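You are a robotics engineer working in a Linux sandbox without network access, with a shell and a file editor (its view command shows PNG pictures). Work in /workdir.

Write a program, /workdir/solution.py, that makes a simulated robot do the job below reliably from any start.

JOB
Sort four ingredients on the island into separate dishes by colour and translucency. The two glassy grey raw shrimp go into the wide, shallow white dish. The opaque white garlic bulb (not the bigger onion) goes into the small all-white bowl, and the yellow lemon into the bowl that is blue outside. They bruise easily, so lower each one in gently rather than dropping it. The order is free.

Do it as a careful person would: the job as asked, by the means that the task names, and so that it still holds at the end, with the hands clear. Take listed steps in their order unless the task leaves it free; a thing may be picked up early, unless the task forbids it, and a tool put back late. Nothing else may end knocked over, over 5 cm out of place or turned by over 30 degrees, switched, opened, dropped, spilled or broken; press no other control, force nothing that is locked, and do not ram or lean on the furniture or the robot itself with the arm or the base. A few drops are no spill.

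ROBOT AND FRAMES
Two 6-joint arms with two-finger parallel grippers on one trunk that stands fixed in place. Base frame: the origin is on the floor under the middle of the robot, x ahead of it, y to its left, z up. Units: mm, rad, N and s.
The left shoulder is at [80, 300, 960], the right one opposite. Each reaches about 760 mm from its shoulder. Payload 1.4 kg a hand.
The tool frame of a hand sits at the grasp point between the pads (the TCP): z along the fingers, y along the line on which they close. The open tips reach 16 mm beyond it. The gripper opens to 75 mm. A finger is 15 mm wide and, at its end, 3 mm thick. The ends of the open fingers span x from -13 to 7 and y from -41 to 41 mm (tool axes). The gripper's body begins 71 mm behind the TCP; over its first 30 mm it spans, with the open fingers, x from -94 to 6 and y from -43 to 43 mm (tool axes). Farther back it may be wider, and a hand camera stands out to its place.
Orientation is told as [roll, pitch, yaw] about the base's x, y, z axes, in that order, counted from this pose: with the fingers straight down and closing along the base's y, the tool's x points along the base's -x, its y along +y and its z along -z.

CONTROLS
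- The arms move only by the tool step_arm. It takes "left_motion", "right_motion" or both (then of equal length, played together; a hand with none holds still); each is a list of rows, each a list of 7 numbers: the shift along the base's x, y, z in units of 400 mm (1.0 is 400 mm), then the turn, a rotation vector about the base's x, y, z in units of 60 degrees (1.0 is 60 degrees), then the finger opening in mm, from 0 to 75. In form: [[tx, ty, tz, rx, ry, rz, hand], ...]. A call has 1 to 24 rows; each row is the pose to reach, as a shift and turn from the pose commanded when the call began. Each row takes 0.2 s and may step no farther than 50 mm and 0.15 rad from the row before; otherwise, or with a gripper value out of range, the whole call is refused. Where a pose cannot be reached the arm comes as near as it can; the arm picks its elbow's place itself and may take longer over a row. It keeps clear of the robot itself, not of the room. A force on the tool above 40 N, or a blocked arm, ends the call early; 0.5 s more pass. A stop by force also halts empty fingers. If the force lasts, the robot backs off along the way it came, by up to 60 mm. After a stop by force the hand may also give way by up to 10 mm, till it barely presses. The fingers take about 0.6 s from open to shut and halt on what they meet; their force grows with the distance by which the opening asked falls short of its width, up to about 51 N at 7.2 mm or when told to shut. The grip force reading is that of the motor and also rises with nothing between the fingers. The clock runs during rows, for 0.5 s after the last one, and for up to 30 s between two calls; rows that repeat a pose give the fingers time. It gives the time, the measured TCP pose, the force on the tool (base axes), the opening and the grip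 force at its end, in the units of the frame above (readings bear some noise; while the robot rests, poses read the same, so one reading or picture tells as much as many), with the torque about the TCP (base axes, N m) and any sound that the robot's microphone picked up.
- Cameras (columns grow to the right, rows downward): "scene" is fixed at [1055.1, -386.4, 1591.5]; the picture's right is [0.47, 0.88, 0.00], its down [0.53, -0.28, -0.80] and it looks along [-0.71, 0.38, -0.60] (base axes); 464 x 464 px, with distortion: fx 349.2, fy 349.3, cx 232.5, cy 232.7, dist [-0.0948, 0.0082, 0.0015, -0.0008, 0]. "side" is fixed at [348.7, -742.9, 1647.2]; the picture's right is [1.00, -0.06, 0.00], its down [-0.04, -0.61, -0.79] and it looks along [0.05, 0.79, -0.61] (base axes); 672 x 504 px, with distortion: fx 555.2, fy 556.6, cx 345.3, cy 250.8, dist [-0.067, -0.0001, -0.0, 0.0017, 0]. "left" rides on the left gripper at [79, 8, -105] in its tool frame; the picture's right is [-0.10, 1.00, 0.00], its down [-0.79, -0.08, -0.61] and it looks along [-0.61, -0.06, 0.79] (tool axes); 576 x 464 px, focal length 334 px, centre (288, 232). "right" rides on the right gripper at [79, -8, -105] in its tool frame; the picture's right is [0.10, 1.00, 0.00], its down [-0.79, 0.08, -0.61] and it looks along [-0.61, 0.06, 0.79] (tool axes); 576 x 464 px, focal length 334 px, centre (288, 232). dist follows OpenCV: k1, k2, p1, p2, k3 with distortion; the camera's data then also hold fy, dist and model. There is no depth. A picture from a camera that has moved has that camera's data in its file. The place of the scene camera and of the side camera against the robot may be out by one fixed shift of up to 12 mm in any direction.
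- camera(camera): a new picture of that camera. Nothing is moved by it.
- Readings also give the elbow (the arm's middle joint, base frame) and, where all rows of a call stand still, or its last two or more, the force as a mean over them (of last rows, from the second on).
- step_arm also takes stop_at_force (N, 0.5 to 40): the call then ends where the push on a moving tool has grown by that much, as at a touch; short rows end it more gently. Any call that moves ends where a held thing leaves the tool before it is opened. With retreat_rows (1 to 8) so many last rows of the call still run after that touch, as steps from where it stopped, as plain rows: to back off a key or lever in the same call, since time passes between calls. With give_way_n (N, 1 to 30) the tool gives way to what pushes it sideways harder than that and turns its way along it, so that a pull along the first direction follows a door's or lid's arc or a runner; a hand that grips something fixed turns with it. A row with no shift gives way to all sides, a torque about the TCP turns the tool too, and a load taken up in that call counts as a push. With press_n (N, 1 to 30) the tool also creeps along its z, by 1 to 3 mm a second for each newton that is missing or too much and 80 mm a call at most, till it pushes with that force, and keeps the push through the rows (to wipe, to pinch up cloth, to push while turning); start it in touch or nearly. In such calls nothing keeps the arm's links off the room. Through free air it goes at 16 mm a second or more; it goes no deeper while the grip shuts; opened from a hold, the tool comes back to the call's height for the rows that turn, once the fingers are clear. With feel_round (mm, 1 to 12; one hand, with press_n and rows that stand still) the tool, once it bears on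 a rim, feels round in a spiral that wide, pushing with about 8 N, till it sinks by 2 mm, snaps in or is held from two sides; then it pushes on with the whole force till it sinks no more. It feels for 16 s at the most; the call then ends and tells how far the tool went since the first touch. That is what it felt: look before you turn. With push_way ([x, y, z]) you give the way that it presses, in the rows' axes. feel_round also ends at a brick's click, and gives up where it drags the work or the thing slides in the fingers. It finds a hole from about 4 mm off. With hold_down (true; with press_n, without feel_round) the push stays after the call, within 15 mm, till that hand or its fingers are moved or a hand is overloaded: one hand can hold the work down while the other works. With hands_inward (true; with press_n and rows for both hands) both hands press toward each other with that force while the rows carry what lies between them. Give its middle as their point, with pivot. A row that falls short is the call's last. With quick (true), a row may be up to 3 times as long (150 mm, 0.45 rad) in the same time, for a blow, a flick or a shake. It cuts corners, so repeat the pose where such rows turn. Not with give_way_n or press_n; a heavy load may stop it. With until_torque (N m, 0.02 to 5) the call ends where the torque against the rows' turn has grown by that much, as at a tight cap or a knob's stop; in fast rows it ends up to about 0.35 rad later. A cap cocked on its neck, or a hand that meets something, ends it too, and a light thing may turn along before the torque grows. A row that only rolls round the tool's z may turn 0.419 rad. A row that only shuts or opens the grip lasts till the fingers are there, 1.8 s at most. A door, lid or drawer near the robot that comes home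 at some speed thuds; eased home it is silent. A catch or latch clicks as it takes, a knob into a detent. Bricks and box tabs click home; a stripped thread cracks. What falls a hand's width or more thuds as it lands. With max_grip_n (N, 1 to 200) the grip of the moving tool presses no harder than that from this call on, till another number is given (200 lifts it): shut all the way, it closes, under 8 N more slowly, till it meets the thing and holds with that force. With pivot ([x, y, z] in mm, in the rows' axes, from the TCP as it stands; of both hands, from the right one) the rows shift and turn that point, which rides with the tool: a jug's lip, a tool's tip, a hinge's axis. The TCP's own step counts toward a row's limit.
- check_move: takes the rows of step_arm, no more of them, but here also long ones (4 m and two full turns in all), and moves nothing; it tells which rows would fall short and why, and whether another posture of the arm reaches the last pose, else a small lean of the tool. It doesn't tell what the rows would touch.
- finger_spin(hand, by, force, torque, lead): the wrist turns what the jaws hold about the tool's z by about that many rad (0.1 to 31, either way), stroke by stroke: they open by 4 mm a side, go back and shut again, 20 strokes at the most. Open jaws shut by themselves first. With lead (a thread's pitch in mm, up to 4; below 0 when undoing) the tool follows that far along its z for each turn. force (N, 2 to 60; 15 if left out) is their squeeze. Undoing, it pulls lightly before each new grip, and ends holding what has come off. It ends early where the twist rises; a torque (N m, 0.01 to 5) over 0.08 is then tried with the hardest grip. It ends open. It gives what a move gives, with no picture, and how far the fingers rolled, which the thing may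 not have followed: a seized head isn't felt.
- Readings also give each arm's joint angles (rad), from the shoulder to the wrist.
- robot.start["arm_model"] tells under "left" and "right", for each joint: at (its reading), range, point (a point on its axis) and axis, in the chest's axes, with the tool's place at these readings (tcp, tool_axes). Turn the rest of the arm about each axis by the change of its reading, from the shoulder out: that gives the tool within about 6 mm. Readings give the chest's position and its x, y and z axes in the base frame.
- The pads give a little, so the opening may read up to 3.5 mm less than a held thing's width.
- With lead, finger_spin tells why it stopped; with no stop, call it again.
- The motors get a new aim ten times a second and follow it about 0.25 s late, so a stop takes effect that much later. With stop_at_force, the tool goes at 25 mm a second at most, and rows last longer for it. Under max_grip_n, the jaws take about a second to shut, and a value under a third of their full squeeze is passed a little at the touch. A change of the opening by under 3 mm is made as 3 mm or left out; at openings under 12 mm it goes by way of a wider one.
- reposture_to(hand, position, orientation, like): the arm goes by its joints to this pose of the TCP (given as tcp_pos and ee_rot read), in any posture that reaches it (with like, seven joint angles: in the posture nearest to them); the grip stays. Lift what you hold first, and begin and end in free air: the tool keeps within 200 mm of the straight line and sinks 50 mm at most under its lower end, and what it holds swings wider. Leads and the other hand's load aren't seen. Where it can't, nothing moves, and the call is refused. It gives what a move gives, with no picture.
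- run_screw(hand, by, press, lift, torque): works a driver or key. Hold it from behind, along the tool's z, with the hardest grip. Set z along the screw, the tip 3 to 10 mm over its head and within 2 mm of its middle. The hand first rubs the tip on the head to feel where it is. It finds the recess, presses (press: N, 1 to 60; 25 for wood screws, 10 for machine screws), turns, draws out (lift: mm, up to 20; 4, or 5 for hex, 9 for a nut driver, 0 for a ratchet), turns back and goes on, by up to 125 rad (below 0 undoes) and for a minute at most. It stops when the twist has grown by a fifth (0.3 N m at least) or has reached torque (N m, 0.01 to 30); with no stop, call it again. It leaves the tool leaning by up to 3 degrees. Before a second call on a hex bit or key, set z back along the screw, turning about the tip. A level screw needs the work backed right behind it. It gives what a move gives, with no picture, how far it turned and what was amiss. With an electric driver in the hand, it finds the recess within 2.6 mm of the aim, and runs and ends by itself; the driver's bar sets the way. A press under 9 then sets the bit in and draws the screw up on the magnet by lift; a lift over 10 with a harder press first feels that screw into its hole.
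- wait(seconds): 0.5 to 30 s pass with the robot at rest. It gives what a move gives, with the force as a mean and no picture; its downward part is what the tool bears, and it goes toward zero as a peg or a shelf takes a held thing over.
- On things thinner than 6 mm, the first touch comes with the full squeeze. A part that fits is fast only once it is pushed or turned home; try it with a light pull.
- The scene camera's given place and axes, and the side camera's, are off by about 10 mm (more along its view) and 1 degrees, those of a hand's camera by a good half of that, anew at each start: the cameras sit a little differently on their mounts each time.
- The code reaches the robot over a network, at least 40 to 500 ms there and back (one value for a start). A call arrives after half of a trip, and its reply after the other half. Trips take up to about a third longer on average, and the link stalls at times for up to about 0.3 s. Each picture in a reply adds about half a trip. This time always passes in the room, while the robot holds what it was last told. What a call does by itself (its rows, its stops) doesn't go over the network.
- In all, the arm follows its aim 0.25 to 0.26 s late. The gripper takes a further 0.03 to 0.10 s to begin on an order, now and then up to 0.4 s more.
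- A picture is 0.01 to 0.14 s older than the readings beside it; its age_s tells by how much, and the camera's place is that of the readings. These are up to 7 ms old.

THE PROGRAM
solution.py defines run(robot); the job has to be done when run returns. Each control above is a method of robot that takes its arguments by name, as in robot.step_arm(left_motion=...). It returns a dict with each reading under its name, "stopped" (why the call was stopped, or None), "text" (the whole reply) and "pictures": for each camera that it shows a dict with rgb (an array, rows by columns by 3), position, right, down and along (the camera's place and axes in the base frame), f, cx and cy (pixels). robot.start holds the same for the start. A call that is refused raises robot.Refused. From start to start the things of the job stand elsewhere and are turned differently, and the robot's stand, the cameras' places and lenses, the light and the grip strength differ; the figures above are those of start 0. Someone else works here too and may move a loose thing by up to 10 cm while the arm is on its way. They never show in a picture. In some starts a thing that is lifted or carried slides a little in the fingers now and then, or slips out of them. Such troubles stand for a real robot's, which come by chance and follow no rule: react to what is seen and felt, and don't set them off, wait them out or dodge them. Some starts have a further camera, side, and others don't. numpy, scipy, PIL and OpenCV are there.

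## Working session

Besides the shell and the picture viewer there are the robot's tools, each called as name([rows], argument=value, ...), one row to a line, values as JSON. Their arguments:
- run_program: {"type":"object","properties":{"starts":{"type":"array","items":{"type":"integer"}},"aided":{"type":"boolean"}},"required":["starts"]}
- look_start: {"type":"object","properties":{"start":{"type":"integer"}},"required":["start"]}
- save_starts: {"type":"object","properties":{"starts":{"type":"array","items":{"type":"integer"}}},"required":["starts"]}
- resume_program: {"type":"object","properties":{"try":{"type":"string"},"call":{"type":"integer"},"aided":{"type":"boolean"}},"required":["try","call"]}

Start 0 reads:
clock: 0.0
left_tcp_pos: [306.5, 299.4, 1032.4]
left_ee_rot: [0.005, -0.004, -0.012]
left_ft_force: [-0.6, -0.2, -0.2]
left_wrist_torque: [0.02, -0.02, -0.03]
left_finger_gap: 75.0
left_grasp_force: 0.0
left_joint angles: [0.007, 0.084, 0.0, 1.529, 1.525, 1.576, -0.005]
left_elbow: [102.1, 299.9, 1223.2]
right_tcp_pos: [237.5, -461.6, 1033.6]
right_ee_rot: [0.0, -0.003, -0.009]
right_ft_force: [0.8, 0.1, 0.4]
right_wrist_torque: [0.01, -0.03, 0.01]
right_finger_gap: 75.0
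right_grasp_force: 0.1
right_joint angles: [-0.632, 0.026, 0.0, 1.585, 1.529, 1.567, -0.623]
right_elbow: [82.0, -316.1, 1223.9]
chest position: [0.0, -0.1, 959.7]
chest axes: [[1.0, 0.0, 0.0], [0.0, 1.0, 0.0], [0.0, 0.0, 1.0]]
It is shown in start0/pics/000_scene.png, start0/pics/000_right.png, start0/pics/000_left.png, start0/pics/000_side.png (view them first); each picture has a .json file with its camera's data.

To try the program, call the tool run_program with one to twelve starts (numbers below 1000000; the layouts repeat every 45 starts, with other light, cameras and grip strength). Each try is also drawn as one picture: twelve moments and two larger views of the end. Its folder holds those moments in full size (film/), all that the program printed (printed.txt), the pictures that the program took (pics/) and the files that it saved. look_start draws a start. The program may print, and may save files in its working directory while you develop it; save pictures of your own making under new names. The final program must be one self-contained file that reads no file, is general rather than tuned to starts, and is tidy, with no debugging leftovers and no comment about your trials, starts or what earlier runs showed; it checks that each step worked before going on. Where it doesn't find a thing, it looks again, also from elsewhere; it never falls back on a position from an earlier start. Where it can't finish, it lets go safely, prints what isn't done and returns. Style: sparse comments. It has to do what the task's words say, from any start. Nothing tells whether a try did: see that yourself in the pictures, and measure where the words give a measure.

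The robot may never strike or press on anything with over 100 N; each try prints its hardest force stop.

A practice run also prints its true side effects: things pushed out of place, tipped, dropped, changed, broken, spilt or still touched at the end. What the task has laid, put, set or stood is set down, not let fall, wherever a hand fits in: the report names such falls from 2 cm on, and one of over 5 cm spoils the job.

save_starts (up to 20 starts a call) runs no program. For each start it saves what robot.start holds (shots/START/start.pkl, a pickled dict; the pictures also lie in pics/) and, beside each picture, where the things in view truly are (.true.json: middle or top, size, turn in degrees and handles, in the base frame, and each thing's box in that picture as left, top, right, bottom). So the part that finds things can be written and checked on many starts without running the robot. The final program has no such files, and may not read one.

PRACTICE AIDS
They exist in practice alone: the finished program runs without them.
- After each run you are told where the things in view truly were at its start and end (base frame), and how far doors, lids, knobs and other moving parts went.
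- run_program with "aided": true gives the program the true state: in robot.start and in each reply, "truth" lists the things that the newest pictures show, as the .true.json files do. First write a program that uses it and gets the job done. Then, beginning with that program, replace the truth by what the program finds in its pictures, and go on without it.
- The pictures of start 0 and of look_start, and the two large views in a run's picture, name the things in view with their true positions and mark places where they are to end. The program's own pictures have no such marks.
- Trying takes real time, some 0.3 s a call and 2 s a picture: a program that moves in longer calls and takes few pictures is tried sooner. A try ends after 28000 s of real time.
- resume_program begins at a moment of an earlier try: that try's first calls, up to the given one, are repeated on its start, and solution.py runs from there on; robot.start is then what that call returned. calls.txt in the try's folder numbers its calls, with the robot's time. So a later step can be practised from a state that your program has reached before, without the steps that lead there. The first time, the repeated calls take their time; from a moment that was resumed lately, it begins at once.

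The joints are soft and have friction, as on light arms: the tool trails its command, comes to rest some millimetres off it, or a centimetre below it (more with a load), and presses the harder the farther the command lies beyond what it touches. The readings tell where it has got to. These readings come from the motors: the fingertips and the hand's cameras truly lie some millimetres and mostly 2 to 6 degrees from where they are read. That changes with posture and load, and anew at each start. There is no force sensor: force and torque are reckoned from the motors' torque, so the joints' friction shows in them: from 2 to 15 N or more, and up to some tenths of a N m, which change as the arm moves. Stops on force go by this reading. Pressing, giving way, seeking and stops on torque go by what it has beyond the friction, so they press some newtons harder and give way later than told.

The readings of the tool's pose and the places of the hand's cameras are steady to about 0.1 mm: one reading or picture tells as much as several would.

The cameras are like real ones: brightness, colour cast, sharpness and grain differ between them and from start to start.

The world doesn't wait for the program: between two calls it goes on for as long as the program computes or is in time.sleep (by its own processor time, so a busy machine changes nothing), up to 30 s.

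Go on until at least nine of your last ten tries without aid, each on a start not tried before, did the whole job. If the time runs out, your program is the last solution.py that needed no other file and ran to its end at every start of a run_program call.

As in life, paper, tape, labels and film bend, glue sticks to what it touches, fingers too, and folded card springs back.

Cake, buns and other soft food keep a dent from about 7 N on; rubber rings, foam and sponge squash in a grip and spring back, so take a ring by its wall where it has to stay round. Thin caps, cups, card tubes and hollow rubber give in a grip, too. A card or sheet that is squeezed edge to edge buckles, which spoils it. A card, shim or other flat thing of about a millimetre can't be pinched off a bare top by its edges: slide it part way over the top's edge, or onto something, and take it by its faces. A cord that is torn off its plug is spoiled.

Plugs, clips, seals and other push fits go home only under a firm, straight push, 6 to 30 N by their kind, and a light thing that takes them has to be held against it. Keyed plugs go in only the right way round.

```bash
cd /workdir; ls -laR . | head -50; cat start0/pics/*.json; nproc; free -g; python3 -c "import numpy, scipy, cv2, PIL; print(numpy.__version__, scipy.__version__, cv2.__version__, PIL.__version__)"; pip list 2>/dev/null
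```

```text
.:
total 16
drwxr-xr-x  4 agent agent 4096 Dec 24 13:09 .
drwxr-xr-x 22 root  root  4096 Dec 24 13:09 ..
drwxr-xr-x  2 agent agent 4096 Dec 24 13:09 pics
drwxr-xr-x  3 agent agent 4096 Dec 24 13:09 start0

./pics:
total 8
drwxr-xr-x 2 agent agent 4096 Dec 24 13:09 .
drwxr-xr-x 4 agent agent 4096 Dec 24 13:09 ..

./start0:
total 12
drwxr-xr-x 3 agent agent 4096 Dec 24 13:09 .
drwxr-xr-x 4 agent agent 4096 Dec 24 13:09 ..
drwxr-xr-x 2 agent agent 4096 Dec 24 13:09 pics

./start0/pics:
total 1576
drwxr-xr-x 2 agent agent   4096 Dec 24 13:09 .
drwxr-xr-x 3 agent agent   4096 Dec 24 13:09 ..
-rw-r--r-- 1 agent agent    196 Jan  1  1970 000_left.json
-rw-r--r-- 1 agent agent 415707 Jan  1  1970 000_left.png
-rw-r--r-- 1 agent agent    197 Jan  1  1970 000_right.json
-rw-r--r-- 1 agent agent 394994 Jan  1  1970 000_right.png
-rw-r--r-- 1 agent agent    275 Jan  1  1970 000_scene.json
-rw-r--r-- 1 agent agent 321630 Jan  1  1970 000_scene.png
-rw-r--r-- 1 agent agent    273 Jan  1  1970 000_side.json
-rw-r--r-- 1 agent agent 448631 Jan  1  1970 000_side.png
{"position": [226.8, 307.7, 1136.7], "right": [0.1092, 0.994, 0.0042], "down": [0.7839, -0.0887, 0.6144], "along": [0.6111, -0.0638, -0.7889], "f": 334.4, "cx": 288.0, "cy": 232.0, "age_s": 0.049}{"position": [158.8, -468.8, 1137.7], "right": [-0.0883, 0.9961, -0.0004], "down": [0.7856, 0.0699, 0.6148], "along": [0.6124, 0.054, -0.7887], "f": 334.4, "cx": 288.0, "cy": 232.0, "age_s": 0.021}{"position": [1055.1, -386.4, 1591.5], "right": [0.4717, 0.8818, 0.0], "down": [0.5279, -0.2824, -0.801], "along": [-0.7063, 0.3778, -0.5987], "f": 349.2, "cx": 232.5, "cy": 232.7, "fy": 349.3, "dist": [-0.0948, 0.0082, 0.0015, -0.0008, 0], "model": "radial", "age_s": 0.016}{"position": [348.7, -742.9, 1647.2], "right": [0.9981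, -0.0619, 0.0], "down": [-0.0377, -0.6077, -0.7933], "along": [0.0491, 0.7918, -0.6089], "f": 555.2, "cx": 345.3, "cy": 250.8, "fy": 556.6, "dist": [-0.067, -0.0001, -0.0, 0.0017, 0], "model": "radial", "age_s": 0.021}2
               total        used        free      shared  buff/cache   available
Mem:               3           0           3           0           0           3
Swap:              0           0           0
2.3.5 1.16.1 4.12.0 12.3.0
```

View /workdir/start0/pics/000_scene.png

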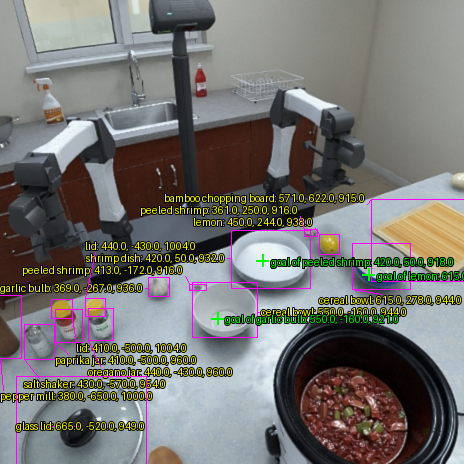

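View /workdir/start0/pics/000_side.png

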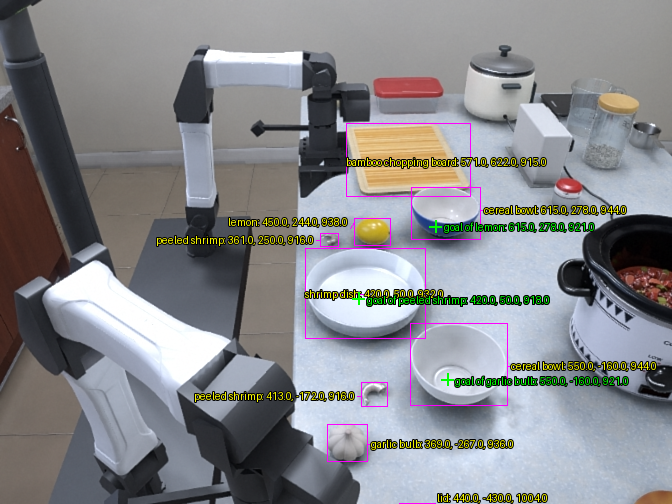

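View /workdir/start0/pics/000_left.png

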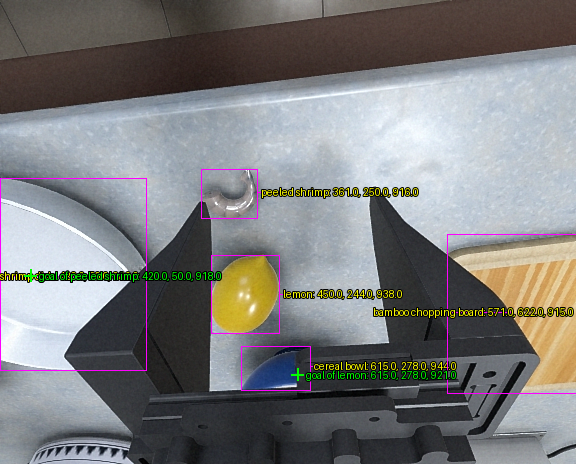

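View /workdir/start0/pics/000_right.png

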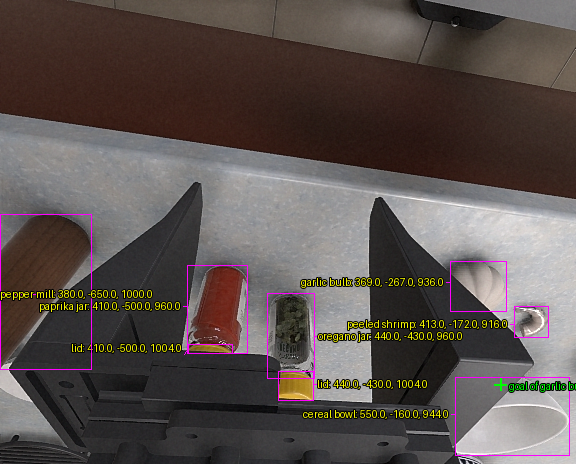

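save_starts(starts=[0,1,2,3,4,5,6,7,8,9,10,11,12,13,14,15,16,17,18,19])

```text
shots/0: start.pkl, pics/000_scene.true.json, pics/000_right.true.json, pics/000_left.true.json, pics/000_side.true.json
shots/1: start.pkl, pics/000_scene.true.json, pics/000_right.true.json, pics/000_left.true.json, pics/000_side.true.json
shots/2: start.pkl, pics/000_scene.true.json, pics/000_right.true.json, pics/000_left.true.json, pics/000_side.true.json
shots/3: start.pkl, pics/000_scene.true.json, pics/000_right.true.json, pics/000_left.true.json, pics/000_side.true.json
shots/4: start.pkl, pics/000_scene.true.json, pics/000_right.true.json, pics/000_left.true.json, pics/000_side.true.json
shots/5: start.pkl, pics/000_scene.true.json, pics/000_right.true.json, pics/000_left.true.json, pics/000_side.true.json
shots/6: start.pkl, pics/000_scene.true.json, pics/000_right.true.json, pics/000_left.true.json, pics/000_side.true.json
shots/7: start.pkl, pics/000_scene.true.json, pics/000_right.true.json, pics/000_left.true.json, pics/000_side.true.json
shots/8: start.pkl, pics/000_scene.true.json, pics/000_right.true.json, pics/000_left.true.json, pics/000_side.true.json
shots/9: start.pkl, pics/000_scene.true.json, pics/000_right.true.json, pics/000_left.true.json, pics/000_side.true.json
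shots/10: start.pkl, pics/000_scene.true.json, pics/000_right.true.json, pics/000_left.true.json, pics/000_side.true.json
shots/11: start.pkl, pics/000_scene.true.json, pics/000_right.true.json, pics/000_left.true.json, pics/000_side.true.json
shots/12: start.pkl, pics/000_scene.true.json, pics/000_right.true.json, pics/000_left.true.json, pics/000_side.true.json
shots/13: start.pkl, pics/000_scene.true.json, pics/000_right.true.json, pics/000_left.true.json, pics/000_side.true.json
shots/14: start.pkl, pics/000_scene.true.json, pics/000_right.true.json, pics/000_left.true.json, pics/000_side.true.json
shots/15: start.pkl, pics/000_scene.true.json, pics/000_right.true.json, pics/000_left.true.json, pics/000_side.true.json
shots/16: start.pkl, pics/000_scene.true.json, pics/000_right.true.json, pics/000_left.true.json, pics/000_side.true.json
shots/17: start.pkl, pics/000_scene.true.json, pics/000_right.true.json, pics/000_left.true.json, pics/000_side.true.json
shots/18: start.pkl, pics/000_scene.true.json, pics/000_right.true.json, pics/000_left.true.json, pics/000_side.true.json
shots/19: start.pkl, pics/000_scene.true.json, pics/000_right.true.json, pics/000_left.true.json, pics/000_side.true.json
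```

```bash
cd /workdir; ls -R shots/0; cat shots/0/pics/000_scene.true.json; echo; cat shots/0/pics/000_side.true.json; python3 -c "
import pickle
s=pickle.load(open('shots/0/start.pkl','rb'))
for k,v in s.items():
    if k=='pictures':
        for c,p in v.items():
            print(c,{a:(b.shape if a=='rgb' else b) for a,b in p.items()})
    else: print(k,':',repr(v))
"
```

```text
shots/0:
pics
start.pkl

shots/0/pics:
000_left.json
000_left.png
000_left.true.json
000_right.json
000_right.png
000_right.true.json
000_scene.json
000_scene.png
000_scene.true.json
000_side.json
000_side.png
000_side.true.json
{"time_s": 0.0, "things": [{"name": "garlic bulb", "centre": [369.0, -267.0, 936.0], "size": [56.0, 56.0, 51.0], "yaw": 74.0, "tilt": 0, "foot_top_z": [910.0, 961.0], "box": [148, 277, 169, 296]}, {"name": "cereal bowl", "centre": [550.0, -160.0, 944.0], "size": [150.0, 148.0, 68.0], "yaw": 90.0, "tilt": 0, "foot_top_z": [910.0, 978.0], "box": [192, 282, 257, 337]}, {"name": "lemon", "centre": [450.0, 244.0, 938.0], "size": [84.0, 58.0, 57.0], "yaw": -31.0, "tilt": 0, "foot_top_z": [910.0, 967.0], "box": [319, 234, 339, 254]}, {"name": "cereal bowl", "centre": [615.0, 278.0, 944.0], "size": [150.0, 148.0, 68.0], "yaw": 3.0, "tilt": 0, "foot_top_z": [910.0, 978.0], "box": [352, 243, 410, 289]}, {"name": "peeled shrimp", "centre": [413.0, -172.0, 916.0], "size": [48.0, 31.0, 13.0], "yaw": 48.0, "tilt": 4, "foot_top_z": [907.0, 924.0], "box": [189, 284, 206, 290]}, {"name": "shrimp dish", "centre": [420.0, 50.0, 932.0], "size": [224.0, 224.0, 43.0], "yaw": 180.0, "tilt": 0, "foot_top_z": [910.0, 953.0], "box": [231, 230, 310, 288]}, {"name": "peeled shrimp", "centre": [361.0, 250.0, 916.0], "size": [46.0, 31.0, 13.0], "yaw": -67.0, "tilt": 4, "foot_top_z": [907.0, 924.0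], "box": [304, 229, 317, 236]}, {"name": "lid", "centre": [410.0, -500.0, 1004.0], "size": [39.0, 39.0, 18.0], "yaw": 90.0, "tilt": 0, "foot_top_z": [995.0, 1013.0], "box": [51, 299, 72, 318]}, {"name": "paprika jar", "centre": [410.0, -500.0, 960.0], "size": [43.0, 43.0, 100.0], "yaw": 90.0, "tilt": 0, "foot_top_z": [910.0, 1010.0], "box": [55, 309, 82, 342]}, {"name": "lid", "centre": [440.0, -430.0, 1004.0], "size": [39.0, 39.0, 18.0], "yaw": 90.0, "tilt": 0, "foot_top_z": [995.0, 1013.0], "box": [85, 298, 105, 316]}, {"name": "oregano jar", "centre": [440.0, -430.0, 960.0], "size": [43.0, 43.0, 100.0], "yaw": 90.0, "tilt": 0, "foot_top_z": [910.0, 1010.0], "box": [88, 308, 113, 340]}, {"name": "salt shaker", "centre": [430.0, -570.0, 954.0], "size": [42.0, 42.0, 88.0], "yaw": 90.0, "tilt": 0, "foot_top_z": [910.0, 998.0], "box": [24, 324, 54, 359]}, {"name": "pepper mill", "centre": [380.0, -650.0, 1000.0], "size": [56.0, 56.0, 180.0], "yaw": 90.0, "tilt": 0, "foot_top_z": [910.0, 1090.0], "box": [-14, 295, 21, 358]}, {"name": "bamboo chopping board", "centre": [571.0, 622.0, 915.0], "size": [380.0, 280.0, 11.0], "yaw": 93.0, "tilt": 0, "foot_top_z": [910.0, 921.0], "box": [371, 199, 478, 281]}, {"name": "glass lid", "centre": [665.0, -520.0, 949.0], "size": [230.0, 230.0, 78.0], "yaw": 115.0, "tilt": 0, "foot_top_z": [910.0, 988.0], "handles": [[665.0, -520.0, 980.0]], "box": [16, 376, 146, 479]}]}
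{"time_s": 0.0, "things": [{"name": "garlic bulb", "centre": [369.0, -267.0, 936.0], "size": [56.0, 56.0, 51.0], "yaw": 74.0, "tilt": 0, "foot_top_z": [910.0, 961.0], "box": [327, 424, 367, 461]}, {"name": "cereal bowl", "centre": [550.0, -160.0, 944.0], "size": [150.0, 148.0, 68.0], "yaw": 90.0, "tilt": 0, "foot_top_z": [910.0, 978.0], "box": [410, 323, 507, 405]}, {"name": "lemon", "centre": [450.0, 244.0, 938.0], "size": [84.0, 58.0, 57.0], "yaw": -31.0, "tilt": 0, "foot_top_z": [910.0, 967.0], "box": [354, 218, 390, 245]}, {"name": "cereal bowl", "centre": [615.0, 278.0, 944.0], "size": [150.0, 148.0, 68.0], "yaw": 3.0, "tilt": 0, "foot_top_z": [910.0, 978.0], "box": [411, 187, 480, 239]}, {"name": "peeled shrimp", "centre": [413.0, -172.0, 916.0], "size": [48.0, 31.0, 13.0], "yaw": 48.0, "tilt": 4, "foot_top_z": [907.0, 924.0], "box": [361, 382, 387, 406]}, {"name": "shrimp dish", "centre": [420.0, 50.0, 932.0], "size": [224.0, 224.0, 43.0], "yaw": 180.0, "tilt": 0, "foot_top_z": [910.0, 953.0], "box": [305, 248, 425, 338]}, {"name": "peeled shrimp", "centre": [361.0, 250.0, 916.0], "size": [46.0, 31.0, 13.0], "yaw": -67.0, "tilt": 4, "foot_top_z": [907.0, 924.0], "box": [320, 233, 338, 246]}, {"name": "lid", "centre": [410.0, -500.0, 1004.0], "size": [39.0, 39.0, 18.0], "yaw": 90.0, "tilt": 0, "foot_top_z": [995.0, 1013.0]}, {"name": "paprika jar", "centre": [410.0, -500.0, 960.0], "size": [43.0, 43.0, 100.0], "yaw": 90.0, "tilt": 0, "foot_top_z": [910.0, 1010.0]}, {"name": "lid", "centre": [440.0, -430.0, 1004.0], "size": [39.0, 39.0, 18.0], "yaw": 90.0, "tilt": 0, "foot_top_z": [995.0, 1013.0], "box": [399, 503, 433, 521]}, {"name": "oregano jar", "centre": [440.0, -430.0, 960.0], "size": [43.0, 43.0, 100.0], "yaw": 90.0, "tilt": 0, "foot_top_z": [910.0, 1010.0]},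 {"name": "salt shaker", "centre": [430.0, -570.0, 954.0], "size": [42.0, 42.0, 88.0], "yaw": 90.0, "tilt": 0, "foot_top_z": [910.0, 998.0]}, {"name": "pepper mill", "centre": [380.0, -650.0, 1000.0], "size": [56.0, 56.0, 180.0], "yaw": 90.0, "tilt": 0, "foot_top_z": [910.0, 1090.0]}, {"name": "bamboo chopping board", "centre": [571.0, 622.0, 915.0], "size": [380.0, 280.0, 11.0], "yaw": 93.0, "tilt": 0, "foot_top_z": [910.0, 921.0], "box": [346, 123, 470, 196]}, {"name": "glass lid", "centre": [665.0, -520.0, 949.0], "size": [230.0, 230.0, 78.0], "yaw": 115.0, "tilt": 0, "foot_top_z": [910.0, 988.0], "handles": [[665.0, -520.0, 980.0]]}]}stopped : None
text : 'clock: 0.0\nleft_tcp_pos: [306.5, 299.4, 1032.4]\nleft_ee_rot: [0.005, -0.004, -0.012]\nleft_ft_force: [-0.6, -0.2, -0.2]\nleft_wrist_torque: [0.02, -0.02, -0.03]\nleft_finger_gap: 75.0\nleft_grasp_force: 0.0\nleft_joint angles: [0.007, 0.084, 0.0, 1.529, 1.525, 1.576, -0.005]\nleft_elbow: [102.1, 299.9, 1223.2]\nright_tcp_pos: [237.5, -461.6, 1033.6]\nright_ee_rot: [0.0, -0.003, -0.009]\nright_ft_force: [0.8, 0.1, 0.4]\nright_wrist_torque: [0.01, -0.03, 0.01]\nright_finger_gap: 75.0\nright_grasp_force: 0.1\nright_joint angles: [-0.632, 0.026, 0.0, 1.585, 1.529, 1.567, -0.623]\nright_elbow: [82.0, -316.1, 1223.9]\nchest position: [0.0, -0.1, 959.7]\nchest axes: [[1.0, 0.0, 0.0], [0.0, 1.0, 0.0], [0.0, 0.0, 1.0]]'
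clock : 0.0
left_tcp_pos : [306.5, 299.4, 1032.4]
left_ee_rot : [0.005, -0.004, -0.012]
left_ft_force : [-0.6, -0.2, -0.2]
left_wrist_torque : [0.02, -0.02, -0.03]
left_finger_gap : 75.0
left_grasp_force : 0.0
left_joint angles : [0.007, 0.084, 0.0, 1.529, 1.525, 1.576, -0.005]
left_elbow : [102.1, 299.9, 1223.2]
right_tcp_pos : [237.5, -461.6, 1033.6]
right_ee_rot : [0.0, -0.003, -0.009]
right_ft_force : [0.8, 0.1, 0.4]
right_wrist_torque : [0.01, -0.03, 0.01]
right_finger_gap : 75.0
right_grasp_force : 0.1
right_joint angles : [-0.632, 0.026, 0.0, 1.585, 1.529, 1.567, -0.623]
right_elbow : [82.0, -316.1, 1223.9]
chest position : [0.0, -0.1, 959.7]
chest axes : [[1.0, 0.0, 0.0], [0.0, 1.0, 0.0], [0.0, 0.0, 1.0]]
scene {'position': array([1055.1, -386.4, 1591.5]), 'right': array([0.4717, 0.8818, 0.    ]), 'down': array([ 0.5279, -0.2824, -0.801 ]), 'along': array([-0.7063,  0.3778, -0.5987]), 'f': 349.2, 'cx': 232.5, 'cy': 232.7, 'fy': 349.3, 'dist': array([-0.0948,  0.0082,  0.0015, -0.0008,  0.    ]), 'model': 'radial', 'age_s': 0.016, 'rgb': (464, 464, 3)}
right {'position': array([ 158.8, -468.8, 1137.7]), 'right': array([-8.830e-02,  9.961e-01, -4.000e-04]), 'down': array([0.7856, 0.0699, 0.6148]), 'along': array([ 0.6124,  0.054 , -0.7887]), 'f': 334.4, 'cx': 288.0, 'cy': 232.0, 'age_s': 0.021, 'rgb': (464, 576, 3)}
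left {'position': array([ 226.8,  307.7, 1136.7]), 'right': array([0.1092, 0.994 , 0.0042]), 'down': array([ 0.7839, -0.0887,  0.6144]), 'along': array([ 0.6111, -0.0638, -0.7889]), 'f': 334.4, 'cx': 288.0, 'cy': 232.0, 'age_s': 0.049, 'rgb': (464, 576, 3)}
side {'position': array([ 348.7, -742.9, 1647.2]), 'right': array([ 0.9981, -0.0619,  0.    ]), 'down': array([-0.0377, -0.6077, -0.7933]), 'along': array([ 0.0491,  0.7918, -0.6089]), 'f': 555.2, 'cx': 345.3, 'cy': 250.8, 'fy': 556.6, 'dist': array([-0.067 , -0.0001, -0.    ,  0.0017,  0.    ]), 'model': 'radial', 'age_s': 0.021, 'rgb': (504, 672, 3)}
arm_model : {'left': {'at': [0.00611, 0.08412, 0.0, 1.52821, 1.52577, 1.57551, -0.00524], 'range': [[-2.58309, 3.01942], [-1.53589, 2.05949], [0.0, 0.0], [0.03491, 3.05433], [-1.53589, 1.53589], [0.03491, 3.10669], [-2.05949, 2.05949]], 'point': [[60.0, 300.0, -40.9], [80.0, 299.9, 0.0], [80.0, 299.9, 0.0], [102.2, 299.7, 263.1], [349.5, 298.2, 312.8], [389.2, 298.0, 238.9], [349.8, 298.4, 203.5]], 'axis': [[0.0, 0.0, -1.0], [0.0062, 1.0, 0.0], [0.0, 0.0, 0.0], [0.0062, 1.0, 0.0], [0.0062, 1.0, 0.0], [1.0, -0.0062, 0.0033], [-0.0034, -0.0048, 1.0]], 'slides': [False, False, False, False, False, False, False], 'tcp': [306.3, 299.5, 72.4], 'tool_axes': [[-0.9999, 0.0115, -0.0033], [0.0115, 0.9999, 0.0048], [0.0034, 0.0048, -1.0]]}, 'right': {'at': [-0.63233, 0.02531, 0.0, 1.58546, 1.52838, 1.568, -0.62326], 'range': [[-2.58309, 3.01942], [-1.53589, 2.05949], [0.0, 0.0], [0.03491, 3.05433], [-1.53589, 1.53589], [0.03491, 3.10669], [-2.05949, 2.05949]], 'point': [[60.0, -300.0, -40.9], [76.1, -311.8, 0.0], [76.1, -311.8, 0.0], [81.5, -315.8, 263.9], [280.9, -461.9, 314.1], [312.9, -485.3, 240.2], [281.2, -462.0, 204.8]], 'axis': [[0.0, 0.0, 1.0], [0.5911, 0.8066, 0.0], [0.0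, 0.0, 0.0], [0.5911, 0.8066, 0.0], [0.5911, 0.8066, 0.0], [-0.8066, 0.5911, -0.0024], [0.0036, 0.0008, -1.0]], 'slides': [False, False, False, False, False, False, False], 'tcp': [237.7, -461.5, 73.6], 'tool_axes': [[-1.0, 0.009, -0.0036], [0.009, 1.0, 0.0008], [0.0036, 0.0008, -1.0]]}}
```

save_starts(starts=[20,21,22,23,24,25,26,27,28,29,30,31,32,33,34,35,36,37,38,39])

```text
shots/20: start.pkl, pics/000_scene.true.json, pics/000_right.true.json, pics/000_left.true.json, pics/000_side.true.json
shots/21: start.pkl, pics/000_scene.true.json, pics/000_right.true.json, pics/000_left.true.json, pics/000_side.true.json
shots/22: start.pkl, pics/000_scene.true.json, pics/000_right.true.json, pics/000_left.true.json, pics/000_side.true.json
shots/23: start.pkl, pics/000_scene.true.json, pics/000_right.true.json, pics/000_left.true.json, pics/000_side.true.json
shots/24: start.pkl, pics/000_scene.true.json, pics/000_right.true.json, pics/000_left.true.json, pics/000_side.true.json
shots/25: start.pkl, pics/000_scene.true.json, pics/000_right.true.json, pics/000_left.true.json, pics/000_side.true.json
shots/26: start.pkl, pics/000_scene.true.json, pics/000_right.true.json, pics/000_left.true.json, pics/000_side.true.json
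shots/27: start.pkl, pics/000_scene.true.json, pics/000_right.true.json, pics/000_left.true.json, pics/000_side.true.json
shots/28: start.pkl, pics/000_scene.true.json, pics/000_right.true.json, pics/000_left.true.json, pics/000_side.true.json
shots/29: start.pkl, pics/000_scene.true.json, pics/000_right.true.json, pics/000_left.true.json, pics/000_side.true.json
shots/30: start.pkl, pics/000_scene.true.json, pics/000_right.true.json, pics/000_left.true.json, pics/000_side.true.json
shots/31: start.pkl, pics/000_scene.true.json, pics/000_right.true.json, pics/000_left.true.json, pics/000_side.true.json
shots/32: start.pkl, pics/000_scene.true.json, pics/000_right.true.json, pics/000_left.true.json, pics/000_side.true.json
shots/33: start.pkl, pics/000_scene.true.json, pics/000_right.true.json, pics/000_left.true.json, pics/000_side.true.json
shots/34: start.pkl, pics/000_scene.true.json, pics/000_right.true.json, pics/000_left.true.json, pics/000_side.true.json
shots/35: start.pkl, pics/000_scene.true.json, pics/000_right.true.json, pics/000_left.true.json, pics/000_side.true.json
shots/36: start.pkl, pics/000_scene.true.json, pics/000_right.true.json, pics/000_left.true.json, pics/000_side.true.json
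shots/37: start.pkl, pics/000_scene.true.json, pics/000_right.true.json, pics/000_left.true.json, pics/000_side.true.json
shots/38: start.pkl, pics/000_scene.true.json, pics/000_right.true.json, pics/000_left.true.json, pics/000_side.true.json
shots/39: start.pkl, pics/000_scene.true.json, pics/000_right.true.json, pics/000_left.true.json, pics/000_side.true.json
```

```bash
cd /workdir; cat > lib0.py <<'E'
import pickle, json, glob, os, numpy as np
def load(n):
    s=pickle.load(open(f'shots/{n}/start.pkl','rb'))
    th={}
    for f in sorted(glob.glob(f'shots/{n}/pics/*.true.json')):
        c=f.split('_')[-1].split('.')[0]
        th[c]=json.load(open(f))['things']
    return s,th
E
python3 -c "
from lib0 import *
for n in range(20):
    s,th=load(n)
    print(n, list(s['pictures']), s['left_tcp_pos'], s['right_tcp_pos'], s['chest position'], s['pictures']['scene']['position'], s['pictures']['scene']['rgb'].shape, s['pictures']['scene']['f'], s['pictures']['left']['rgb'].shape, s['pictures']['left']['f'])
    for t in th['scene']:
        if any(k in t['name'] for k in ('shrimp','garlic','lemon','bowl','onion')): print('    ',t['name'],t['centre'],t['size'],t['yaw'],t['tilt'])
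    print('     others', [(t['name'],t['centre'][:2]) for t in th['scene'] if not any(k in t['name'] for k in ('shrimp','garlic','lemon','bowl','onion','lid'))])
"
```

```text
0 ['scene', 'right', 'left', 'side'] [306.5, 299.4, 1032.4] [237.5, -461.6, 1033.6] [0.0, -0.1, 959.7] [1055.1 -386.4 1591.5] (464, 464, 3) 349.2 (464, 576, 3) 334.4
     garlic bulb [369.0, -267.0, 936.0] [56.0, 56.0, 51.0] 74.0 0
     cereal bowl [550.0, -160.0, 944.0] [150.0, 148.0, 68.0] 90.0 0
     lemon [450.0, 244.0, 938.0] [84.0, 58.0, 57.0] -31.0 0
     cereal bowl [615.0, 278.0, 944.0] [150.0, 148.0, 68.0] 3.0 0
     peeled shrimp [413.0, -172.0, 916.0] [48.0, 31.0, 13.0] 48.0 4
     shrimp dish [420.0, 50.0, 932.0] [224.0, 224.0, 43.0] 180.0 0
     peeled shrimp [361.0, 250.0, 916.0] [46.0, 31.0, 13.0] -67.0 4
     others [('paprika jar', [410.0, -500.0]), ('oregano jar', [440.0, -430.0]), ('salt shaker', [430.0, -570.0]), ('pepper mill', [380.0, -650.0]), ('bamboo chopping board', [571.0, 622.0])]
1 ['scene', 'right', 'left', 'side'] [304.7, 298.1, 1033.0] [238.2, -461.3, 1034.3] [0.1, 0.0, 960.0] [1100.1    7.3 1740. ] (464, 464, 3) 427.7 (464, 576, 3) 334.4
     garlic bulb [365.0, -258.0, 936.0] [56.0, 56.0, 51.0] -116.0 0
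     cereal bowl [597.0, -286.0, 944.0] [150.0, 148.0, 68.0] -4.0 0
     lemon [372.0, 277.0, 938.0] [84.0, 58.0, 57.0] -162.0 0
     cereal bowl [742.0, 196.0, 944.0] [150.0, 148.0, 68.0] -126.0 0
     peeled shrimp [416.0, -156.0, 916.0] [48.0, 31.0, 13.0] 133.0 4
     shrimp dish [429.0, 2.0, 932.0] [224.0, 224.0, 43.0] 180.0 0
     peeled shrimp [473.0, 275.0, 916.0] [46.0, 31.0, 13.0] -5.0 4
     others [('paprika jar', [460.0, -550.0]), ('oregano jar', [490.0, -480.0]), ('salt shaker', [480.0, -620.0]), ('pepper mill', [430.0, -700.0]), ('bamboo chopping board', [621.0, 572.0])]
2 ['scene', 'right', 'left', 'side'] [303.7, 298.5, 1032.8] [238.0, -461.8, 1034.3] [0.2, -0.1, 960.1] [ 936.6 -481.8 1824.5] (464, 464, 3) 397.0 (464, 576, 3) 334.4
     garlic bulb [378.0, -429.0, 936.0] [56.0, 56.0, 51.0] 134.0 0
     cereal bowl [611.0, -279.0, 944.0] [150.0, 148.0, 68.0] 31.0 0
     lemon [540.0, 253.0, 938.0] [84.0, 58.0, 57.0] 135.0 0
     cereal bowl [709.0, 156.0, 944.0] [150.0, 148.0, 68.0] -132.0 0
     peeled shrimp [371.0, -268.0, 916.0] [48.0, 31.0, 13.0] 119.0 4
     shrimp dish [456.0, 46.0, 932.0] [224.0, 224.0, 43.0] 180.0 0
     peeled shrimp [359.0, 282.0, 916.0] [46.0, 31.0, 13.0] 55.0 4
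     others [('paprika jar', [460.0, -550.0]), ('oregano jar', [490.0, -480.0]), ('salt shaker', [480.0, -620.0]), ('pepper mill', [430.0, -700.0]), ('hot sauce bottle', [450.0, -800.0]), ('bamboo chopping board', [621.0, 572.0])]
3 ['scene', 'right', 'left', 'side'] [306.2, 300.4, 1033.3] [237.7, -460.9, 1033.7] [-0.1, 0.0, 959.8] [1292.   171.7 1908.6] (464, 464, 3) 529.5 (464, 576, 3) 334.4
     garlic bulb [494.0, -432.0, 936.0] [56.0, 56.0, 51.0] -44.0 0
     cereal bowl [561.0, -282.0, 944.0] [150.0, 148.0, 68.0] -162.0 0
     lemon [362.0, 274.0, 938.0] [84.0, 58.0, 57.0] -94.0 0
     cereal bowl [585.0, 200.0, 944.0] [150.0, 148.0, 68.0] -30.0 0
     peeled shrimp [382.0, -283.0, 916.0] [48.0, 31.0, 13.0] -88.0 4
     shrimp dish [470.0, -50.0, 932.0] [224.0, 224.0, 43.0] 180.0 0
     peeled shrimp [410.0, 159.0, 916.0] [46.0, 31.0, 13.0] 15.0 4
     others [('paprika jar', [460.0, -600.0]), ('oregano jar', [490.0, -530.0]), ('salt shaker', [480.0, -670.0]), ('pepper mill', [430.0, -750.0]), ('bamboo chopping board', [621.0, 522.0])]
4 ['scene', 'right', 'left', 'side'] [298.1, 244.3, 1033.6] [239.6, -461.0, 1034.3] [-0.0, -0.0, 960.0] [1313.   -73.  1587.6] (464, 464, 3) 335.2 (464, 576, 3) 334.4
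     garlic bulb [362.0, -233.0, 936.0] [56.0, 56.0, 51.0] -82.0 0
     cereal bowl [645.0, -100.0, 944.0] [150.0, 148.0, 68.0] 97.0 0
     lemon [369.0, 523.0, 938.0] [84.0, 58.0, 57.0] -179.0 0
     cereal bowl [707.0, 465.0, 944.0] [150.0, 148.0, 68.0] -165.0 0
     peeled shrimp [476.0, 11.0, 916.0] [48.0, 31.0, 13.0] 31.0 4
     shrimp dish [502.0, 201.0, 932.0] [224.0, 224.0, 43.0] 8.0 0
     peeled shrimp [460.0, 429.0, 916.0] [46.0, 31.0, 13.0] -141.0 4
     others [('pepper mill', [430.0, -500.0]), ('paprika jar', [460.0, -350.0]), ('salt shaker', [480.0, -420.0]), ('hot sauce bottle', [450.0, -600.0]), ('oregano jar', [490.0, -280.0]), ('kitchen roll', [430.0, -810.0])]
5 ['scene', 'right', 'left', 'side'] [311.1, 302.0, 1032.8] [237.0, -462.6, 1034.3] [-0.2, -0.1, 960.0] [1173.7  357.6 1790.2] (464, 464, 3) 487.1 (464, 576, 3) 334.4
     garlic bulb [393.0, -123.0, 936.0] [56.0, 56.0, 51.0] 102.0 0
     cereal bowl [570.0, 19.0, 944.0] [150.0, 148.0, 68.0] 68.0 0
     lemon [341.0, 565.0, 938.0] [84.0, 58.0, 57.0] 130.0 0
     cereal bowl [676.0, 415.0, 944.0] [150.0, 148.0, 68.0] -154.0 0
     peeled shrimp [407.0, -47.0, 916.0] [48.0, 31.0, 13.0] 80.0 4
     shrimp dish [420.0, 250.0, 932.0] [224.0, 224.0, 43.0] 180.0 0
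     peeled shrimp [407.0, 447.0, 916.0] [46.0, 31.0, 13.0] 63.0 4
     others [('pepper mill', [380.0, -450.0]), ('hot sauce bottle', [400.0, -550.0]), ('salt shaker', [430.0, -370.0]), ('paprika jar', [410.0, -300.0]), ('oregano jar', [440.0, -230.0]), ('kitchen roll', [380.0, -760.0])]
6 ['scene', 'right', 'left', 'side'] [301.7, 244.4, 885.6] [306.4, -302.4, 884.4] [0.2, -0.0, 960.0] [1129.3  768.6 1815.2] (464, 464, 3) 558.2 (464, 576, 3) 334.4
     garlic bulb [477.0, -280.0, 936.0] [56.0, 56.0, 51.0] 171.0 0
     cereal bowl [620.0, -250.0, 944.0] [150.0, 148.0, 68.0] 21.0 0
     lemon [428.0, 334.0, 938.0] [84.0, 58.0, 57.0] -175.0 0
     cereal bowl [782.0, 212.0, 944.0] [150.0, 148.0, 68.0] 64.0 0
     peeled shrimp [458.0, -189.0, 916.0] [48.0, 31.0, 13.0] 69.0 4
     shrimp dish [520.0, 0.0, 932.0] [224.0, 224.0, 43.0] 180.0 0
     peeled shrimp [414.0, 207.0, 916.0] [46.0, 31.0, 13.0] 93.0 4
     others [('oregano jar', [540.0, -480.0]), ('paprika jar', [510.0, -550.0]), ('salt shaker', [530.0, -620.0]), ('pepper mill', [480.0, -700.0])]
7 ['scene', 'right', 'left', 'side'] [304.6, 300.7, 885.3] [303.5, -298.1, 884.5] [-0.0, -0.0, 960.0] [ 904.7  550.8 1656.5] (464, 464, 3) 450.7 (464, 576, 3) 334.4
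     garlic bulb [493.0, -202.0, 936.0] [56.0, 56.0, 51.0] -137.0 0
     cereal bowl [662.0, -209.0, 944.0] [150.0, 148.0, 68.0] -176.0 0
     lemon [498.0, 343.0, 938.0] [84.0, 58.0, 57.0] 94.0 0
     cereal bowl [678.0, 269.0, 944.0] [150.0, 148.0, 68.0] -2.0 0
     peeled shrimp [403.0, -250.0, 916.0] [48.0, 31.0, 13.0] -101.0 4
     shrimp dish [520.0, 50.0, 932.0] [224.0, 224.0, 43.0] 180.0 0
     peeled shrimp [452.0, 205.0, 916.0] [46.0, 31.0, 13.0] -28.0 4
     others [('oregano jar', [540.0, -430.0]), ('paprika jar', [510.0, -500.0]), ('salt shaker', [530.0, -570.0]), ('pepper mill', [480.0, -650.0])]
8 ['scene', 'right', 'left', 'side'] [305.5, 300.3, 1032.6] [237.2, -462.4, 1034.5] [-0.1, 0.1, 960.0] [ 864.4  764.4 1731.3] (464, 464, 3) 460.3 (464, 576, 3) 334.4
     garlic bulb [482.0, -272.0, 936.0] [56.0, 56.0, 51.0] 103.0 0
     cereal bowl [597.0, -140.0, 944.0] [150.0, 148.0, 68.0] -93.0 0
     lemon [374.0, 529.0, 938.0] [84.0, 58.0, 57.0] 24.0 0
     cereal bowl [723.0, 304.0, 944.0] [150.0, 148.0, 68.0] -93.0 0
     peeled shrimp [445.0, -132.0, 916.0] [48.0, 31.0, 13.0] -86.0 4
     shrimp dish [519.0, 81.0, 932.0] [224.0, 224.0, 43.0] 173.0 0
     peeled shrimp [480.0, 255.0, 916.0] [46.0, 31.0, 13.0] -89.0 4
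     others [('paprika jar', [460.0, -450.0]), ('pepper mill', [430.0, -600.0]), ('salt shaker', [480.0, -520.0]), ('oregano jar', [490.0, -380.0]), ('hot sauce bottle', [450.0, -700.0])]
9 ['scene', 'right', 'left', 'side'] [307.9, 297.8, 885.5] [303.2, -302.1, 884.2] [0.0, -0.1, 959.9] [1012.4  566.3 1688.6] (464, 464, 3) 394.9 (464, 576, 3) 334.4
     garlic bulb [506.0, -254.0, 936.0] [56.0, 56.0, 51.0] 152.0 0
     cereal bowl [647.0, -256.0, 944.0] [150.0, 148.0, 68.0] 76.0 0
     lemon [436.0, 454.0, 938.0] [84.0, 58.0, 57.0] 57.0 0
     cereal bowl [684.0, 276.0, 944.0] [150.0, 148.0, 68.0] -11.0 0
     peeled shrimp [474.0, -150.0, 916.0] [48.0, 31.0, 13.0] -96.0 4
     shrimp dish [540.0, 4.0, 932.0] [224.0, 224.0, 43.0] 179.0 0
     peeled shrimp [410.0, 240.0, 916.0] [46.0, 31.0, 13.0] 93.0 4
     others [('oregano jar', [540.0, -430.0]), ('paprika jar', [510.0, -500.0]), ('salt shaker', [530.0, -570.0]), ('pepper mill', [480.0, -650.0])]
10 ['scene', 'right', 'left', 'side'] [303.0, 302.5, 888.7] [306.7, -299.3, 884.3] [0.2, 0.0, 960.1] [1259.6 -258.3 1549.4] (464, 464, 3) 402.1 (464, 576, 3) 334.4
     garlic bulb [441.0, -294.0, 936.0] [56.0, 56.0, 51.0] 65.0 0
     cereal bowl [639.0, -269.0, 944.0] [150.0, 148.0, 68.0] -1.0 0
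     lemon [432.0, 469.0, 938.0] [84.0, 58.0, 57.0] 75.0 0
     cereal bowl [725.0, 291.0, 944.0] [150.0, 148.0, 68.0] 110.0 0
     peeled shrimp [451.0, -134.0, 916.0] [48.0, 31.0, 13.0] -14.0 4
     shrimp dish [520.0, 50.0, 932.0] [224.0, 224.0, 43.0] 180.0 0
     peeled shrimp [484.0, 221.0, 916.0] [46.0, 31.0, 13.0] 137.0 4
     others [('oregano jar', [540.0, -430.0]), ('paprika jar', [510.0, -500.0]), ('salt shaker', [530.0, -570.0]), ('pepper mill', [480.0, -650.0])]
11 ['scene', 'right', 'left', 'side'] [306.2, 300.2, 885.5] [306.3, -302.3, 884.3] [-0.0, -0.1, 959.9] [1023.6  536.4 1592.1] (464, 464, 3) 404.5 (464, 576, 3) 334.4
     garlic bulb [523.0, -211.0, 936.0] [56.0, 56.0, 51.0] -13.0 0
     cereal bowl [665.0, -321.0, 944.0] [150.0, 148.0, 68.0] 101.0 0
     lemon [450.0, 334.0, 938.0] [84.0, 58.0, 57.0] -48.0 0
     cereal bowl [620.0, 179.0, 944.0] [150.0, 148.0, 68.0] 99.0 0
     peeled shrimp [416.0, -310.0, 916.0] [48.0, 31.0, 13.0] -178.0 4
     shrimp dish [520.0, -50.0, 932.0] [224.0, 224.0, 43.0] 180.0 0
     peeled shrimp [426.0, 97.0, 916.0] [46.0, 31.0, 13.0] 4.0 4
     others [('oregano jar', [540.0, -530.0]), ('paprika jar', [510.0, -600.0]), ('bamboo chopping board', [671.0, 522.0]), ('salt shaker', [530.0, -670.0])]
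12 ['scene', 'right', 'left', 'side'] [306.1, 302.1, 1033.1] [237.2, -463.3, 1035.0] [-0.1, 0.0, 960.1] [1204.5 -276.7 1622.1] (464, 464, 3) 356.6 (464, 576, 3) 334.4
     garlic bulb [413.0, -199.0, 936.0] [56.0, 56.0, 51.0] 89.0 0
     cereal bowl [617.0, -176.0, 944.0] [150.0, 148.0, 68.0] -86.0 0
     lemon [521.0, 311.0, 938.0] [84.0, 58.0, 57.0] -95.0 0
     cereal bowl [741.0, 277.0, 944.0] [150.0, 148.0, 68.0] -36.0 0
     peeled shrimp [437.0, -113.0, 916.0] [48.0, 31.0, 13.0] 116.0 4
     shrimp dish [445.0, 65.0, 932.0] [224.0, 224.0, 43.0] -172.0 0
     peeled shrimp [367.0, 271.0, 916.0] [46.0, 31.0, 13.0] -32.0 4
     others [('paprika jar', [460.0, -500.0]), ('oregano jar', [490.0, -430.0]), ('pepper mill', [430.0, -650.0]), ('salt shaker', [480.0, -570.0])]
13 ['scene', 'right', 'left', 'side'] [305.8, 301.4, 885.2] [306.5, -298.7, 884.8] [0.0, -0.0, 959.9] [ 619.8  683.9 1646.4] (464, 464, 3) 452.1 (464, 576, 3) 334.4
     garlic bulb [433.0, -263.0, 936.0] [56.0, 56.0, 51.0] -1.0 0
     cereal bowl [657.0, -227.0, 944.0] [150.0, 148.0, 68.0] 120.0 0
     lemon [461.0, 259.0, 938.0] [84.0, 58.0, 57.0] -92.0 0
     cereal bowl [670.0, 269.0, 944.0] [150.0, 148.0, 68.0] 4.0 0
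     peeled shrimp [453.0, -170.0, 916.0] [48.0, 31.0, 13.0] -76.0 4
     shrimp dish [520.0, 0.0, 932.0] [224.0, 224.0, 43.0] 180.0 0
     peeled shrimp [477.0, 167.0, 916.0] [46.0, 31.0, 13.0] -151.0 4
     others [('oregano jar', [540.0, -480.0]), ('paprika jar', [510.0, -550.0]), ('salt shaker', [530.0, -620.0]), ('pepper mill', [480.0, -700.0])]
14 ['scene', 'right', 'left', 'side'] [303.2, 298.4, 890.4] [306.9, -302.8, 884.4] [-0.1, 0.0, 960.0] [1108.   261.2 1677.6] (464, 464, 3) 440.1 (464, 576, 3) 334.4
     garlic bulb [454.0, -326.0, 936.0] [56.0, 56.0, 51.0] -158.0 0
     cereal bowl [622.0, -230.0, 944.0] [150.0, 148.0, 68.0] -73.0 0
     lemon [553.0, 186.0, 938.0] [84.0, 58.0, 57.0] 16.0 0
     cereal bowl [780.0, 224.0, 944.0] [150.0, 148.0, 68.0] 152.0 0
     peeled shrimp [454.0, -156.0, 916.0] [48.0, 31.0, 13.0] 118.0 4
     shrimp dish [520.0, 0.0, 932.0] [224.0, 224.0, 43.0] 180.0 0
     peeled shrimp [414.0, 190.0, 916.0] [46.0, 31.0, 13.0] 138.0 4
     others [('oregano jar', [540.0, -480.0]), ('paprika jar', [510.0, -550.0]), ('salt shaker', [530.0, -620.0]), ('pepper mill', [480.0, -700.0])]
15 ['scene', 'right', 'left', 'side'] [296.4, 247.2, 893.2] [305.5, -302.1, 884.3] [0.1, -0.0, 960.1] [ 905.1 -693.8 1538.7] (464, 464, 3) 352.1 (464, 576, 3) 334.4
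     garlic bulb [438.0, -308.0, 936.0] [56.0, 56.0, 51.0] 90.0 0
     cereal bowl [664.0, -177.0, 944.0] [150.0, 148.0, 68.0] 119.0 0
     lemon [421.0, 350.0, 938.0] [84.0, 58.0, 57.0] 171.0 0
     cereal bowl [778.0, 246.0, 944.0] [150.0, 148.0, 68.0] -105.0 0
     peeled shrimp [527.0, -228.0, 916.0] [48.0, 31.0, 13.0] -80.0 4
     shrimp dish [520.0, 50.0, 932.0] [224.0, 224.0, 43.0] 180.0 0
     peeled shrimp [549.0, 333.0, 916.0] [46.0, 31.0, 13.0] 85.0 4
     others [('oregano jar', [540.0, -430.0]), ('paprika jar', [510.0, -500.0]), ('salt shaker', [530.0, -570.0]), ('pepper mill', [480.0, -650.0])]
16 ['scene', 'right', 'left', 'side'] [309.5, 300.1, 886.3] [330.5, -533.6, 886.7] [0.0, 0.0, 960.0] [ 419.4  466.8 1871.7] (464, 464, 3) 406.5 (464, 576, 3) 334.4
     garlic bulb [448.0, -315.0, 936.0] [56.0, 56.0, 51.0] -65.0 0
     cereal bowl [662.0, -261.0, 944.0] [150.0, 148.0, 68.0] 37.0 0
     lemon [444.0, 329.0, 938.0] [84.0, 58.0, 57.0] -60.0 0
     cereal bowl [702.0, 240.0, 944.0] [150.0, 148.0, 68.0] 98.0 0
     peeled shrimp [435.0, -205.0, 916.0] [48.0, 31.0, 13.0] -153.0 4
     shrimp dish [500.0, 10.0, 932.0] [224.0, 224.0, 43.0] -89.0 0
     peeled shrimp [491.0, 224.0, 916.0] [46.0, 31.0, 13.0] -57.0 4
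     others [('paprika jar', [510.0, -550.0]), ('oregano jar', [540.0, -480.0]), ('salt shaker', [530.0, -620.0]), ('pepper mill', [480.0, -700.0]), ('hot sauce bottle', [500.0, -800.0])]
17 ['scene', 'right', 'left', 'side'] [306.1, 301.3, 1033.3] [238.3, -461.2, 1034.1] [-0.1, 0.2, 959.9] [ 648.9 -563.  1874.2] (464, 464, 3) 445.5 (464, 576, 3) 334.4
     garlic bulb [451.0, -197.0, 936.0] [56.0, 56.0, 51.0] 128.0 0
     cereal bowl [626.0, -171.0, 944.0] [150.0, 148.0, 68.0] 30.0 0
     lemon [521.0, 419.0, 938.0] [84.0, 58.0, 57.0] 13.0 0
     cereal bowl [725.0, 263.0, 944.0] [150.0, 148.0, 68.0] 75.0 0
     peeled shrimp [437.0, -110.0, 916.0] [48.0, 31.0, 13.0] -64.0 4
     shrimp dish [451.0, 100.0, 932.0] [224.0, 224.0, 43.0] 85.0 0
     peeled shrimp [506.0, 339.0, 916.0] [46.0, 31.0, 13.0] 81.0 4
     others [('paprika jar', [460.0, -450.0]), ('pepper mill', [430.0, -600.0]), ('salt shaker', [480.0, -520.0]), ('oregano jar', [490.0, -380.0]), ('hot sauce bottle', [450.0, -700.0])]
18 ['scene', 'right', 'left', 'side'] [292.7, 378.4, 885.0] [308.1, -300.8, 884.5] [-0.1, -0.0, 960.1] [ 553.9  569.5 1812.5] (464, 464, 3) 464.2 (464, 576, 3) 334.4
     garlic bulb [526.0, -289.0, 936.0] [56.0, 56.0, 51.0] 1.0 0
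     cereal bowl [673.0, -295.0, 944.0] [150.0, 148.0, 68.0] -47.0 0
     lemon [427.0, 264.0, 938.0] [84.0, 58.0, 57.0] 171.0 0
     cereal bowl [701.0, 213.0, 944.0] [150.0, 148.0, 68.0] 28.0 0
     peeled shrimp [411.0, -255.0, 916.0] [48.0, 31.0, 13.0] -73.0 4
     shrimp dish [520.0, -50.0, 932.0] [224.0, 224.0, 43.0] 180.0 0
     peeled shrimp [481.0, 107.0, 916.0] [46.0, 31.0, 13.0] -29.0 4
     others [('oregano jar', [540.0, -530.0]), ('paprika jar', [510.0, -600.0]), ('bamboo chopping board', [671.0, 522.0]), ('salt shaker', [530.0, -670.0])]
19 ['scene', 'right', 'left', 'side'] [304.8, 302.5, 888.0] [277.8, -452.6, 884.0] [0.1, -0.1, 960.1] [ 960.7 -495.  1812.3] (464, 464, 3) 369.3 (464, 576, 3) 334.4
     garlic bulb [501.0, -350.0, 936.0] [56.0, 56.0, 51.0] 43.0 0
     cereal bowl [637.0, -186.0, 944.0] [150.0, 148.0, 68.0] -110.0 0
     lemon [426.0, 466.0, 938.0] [84.0, 58.0, 57.0] 112.0 0
     cereal bowl [703.0, 313.0, 944.0] [150.0, 148.0, 68.0] -72.0 0
     peeled shrimp [498.0, -168.0, 916.0] [48.0, 31.0, 13.0] -84.0 4
     shrimp dish [520.0, 50.0, 932.0] [224.0, 224.0, 43.0] 180.0 0
     peeled shrimp [464.0, 241.0, 916.0] [46.0, 31.0, 13.0] -177.0 4
     others [('paprika jar', [510.0, -500.0]), ('oregano jar', [540.0, -430.0]), ('salt shaker', [530.0, -570.0]), ('pepper mill', [480.0, -650.0]), ('hot sauce bottle', [500.0, -750.0])]
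```

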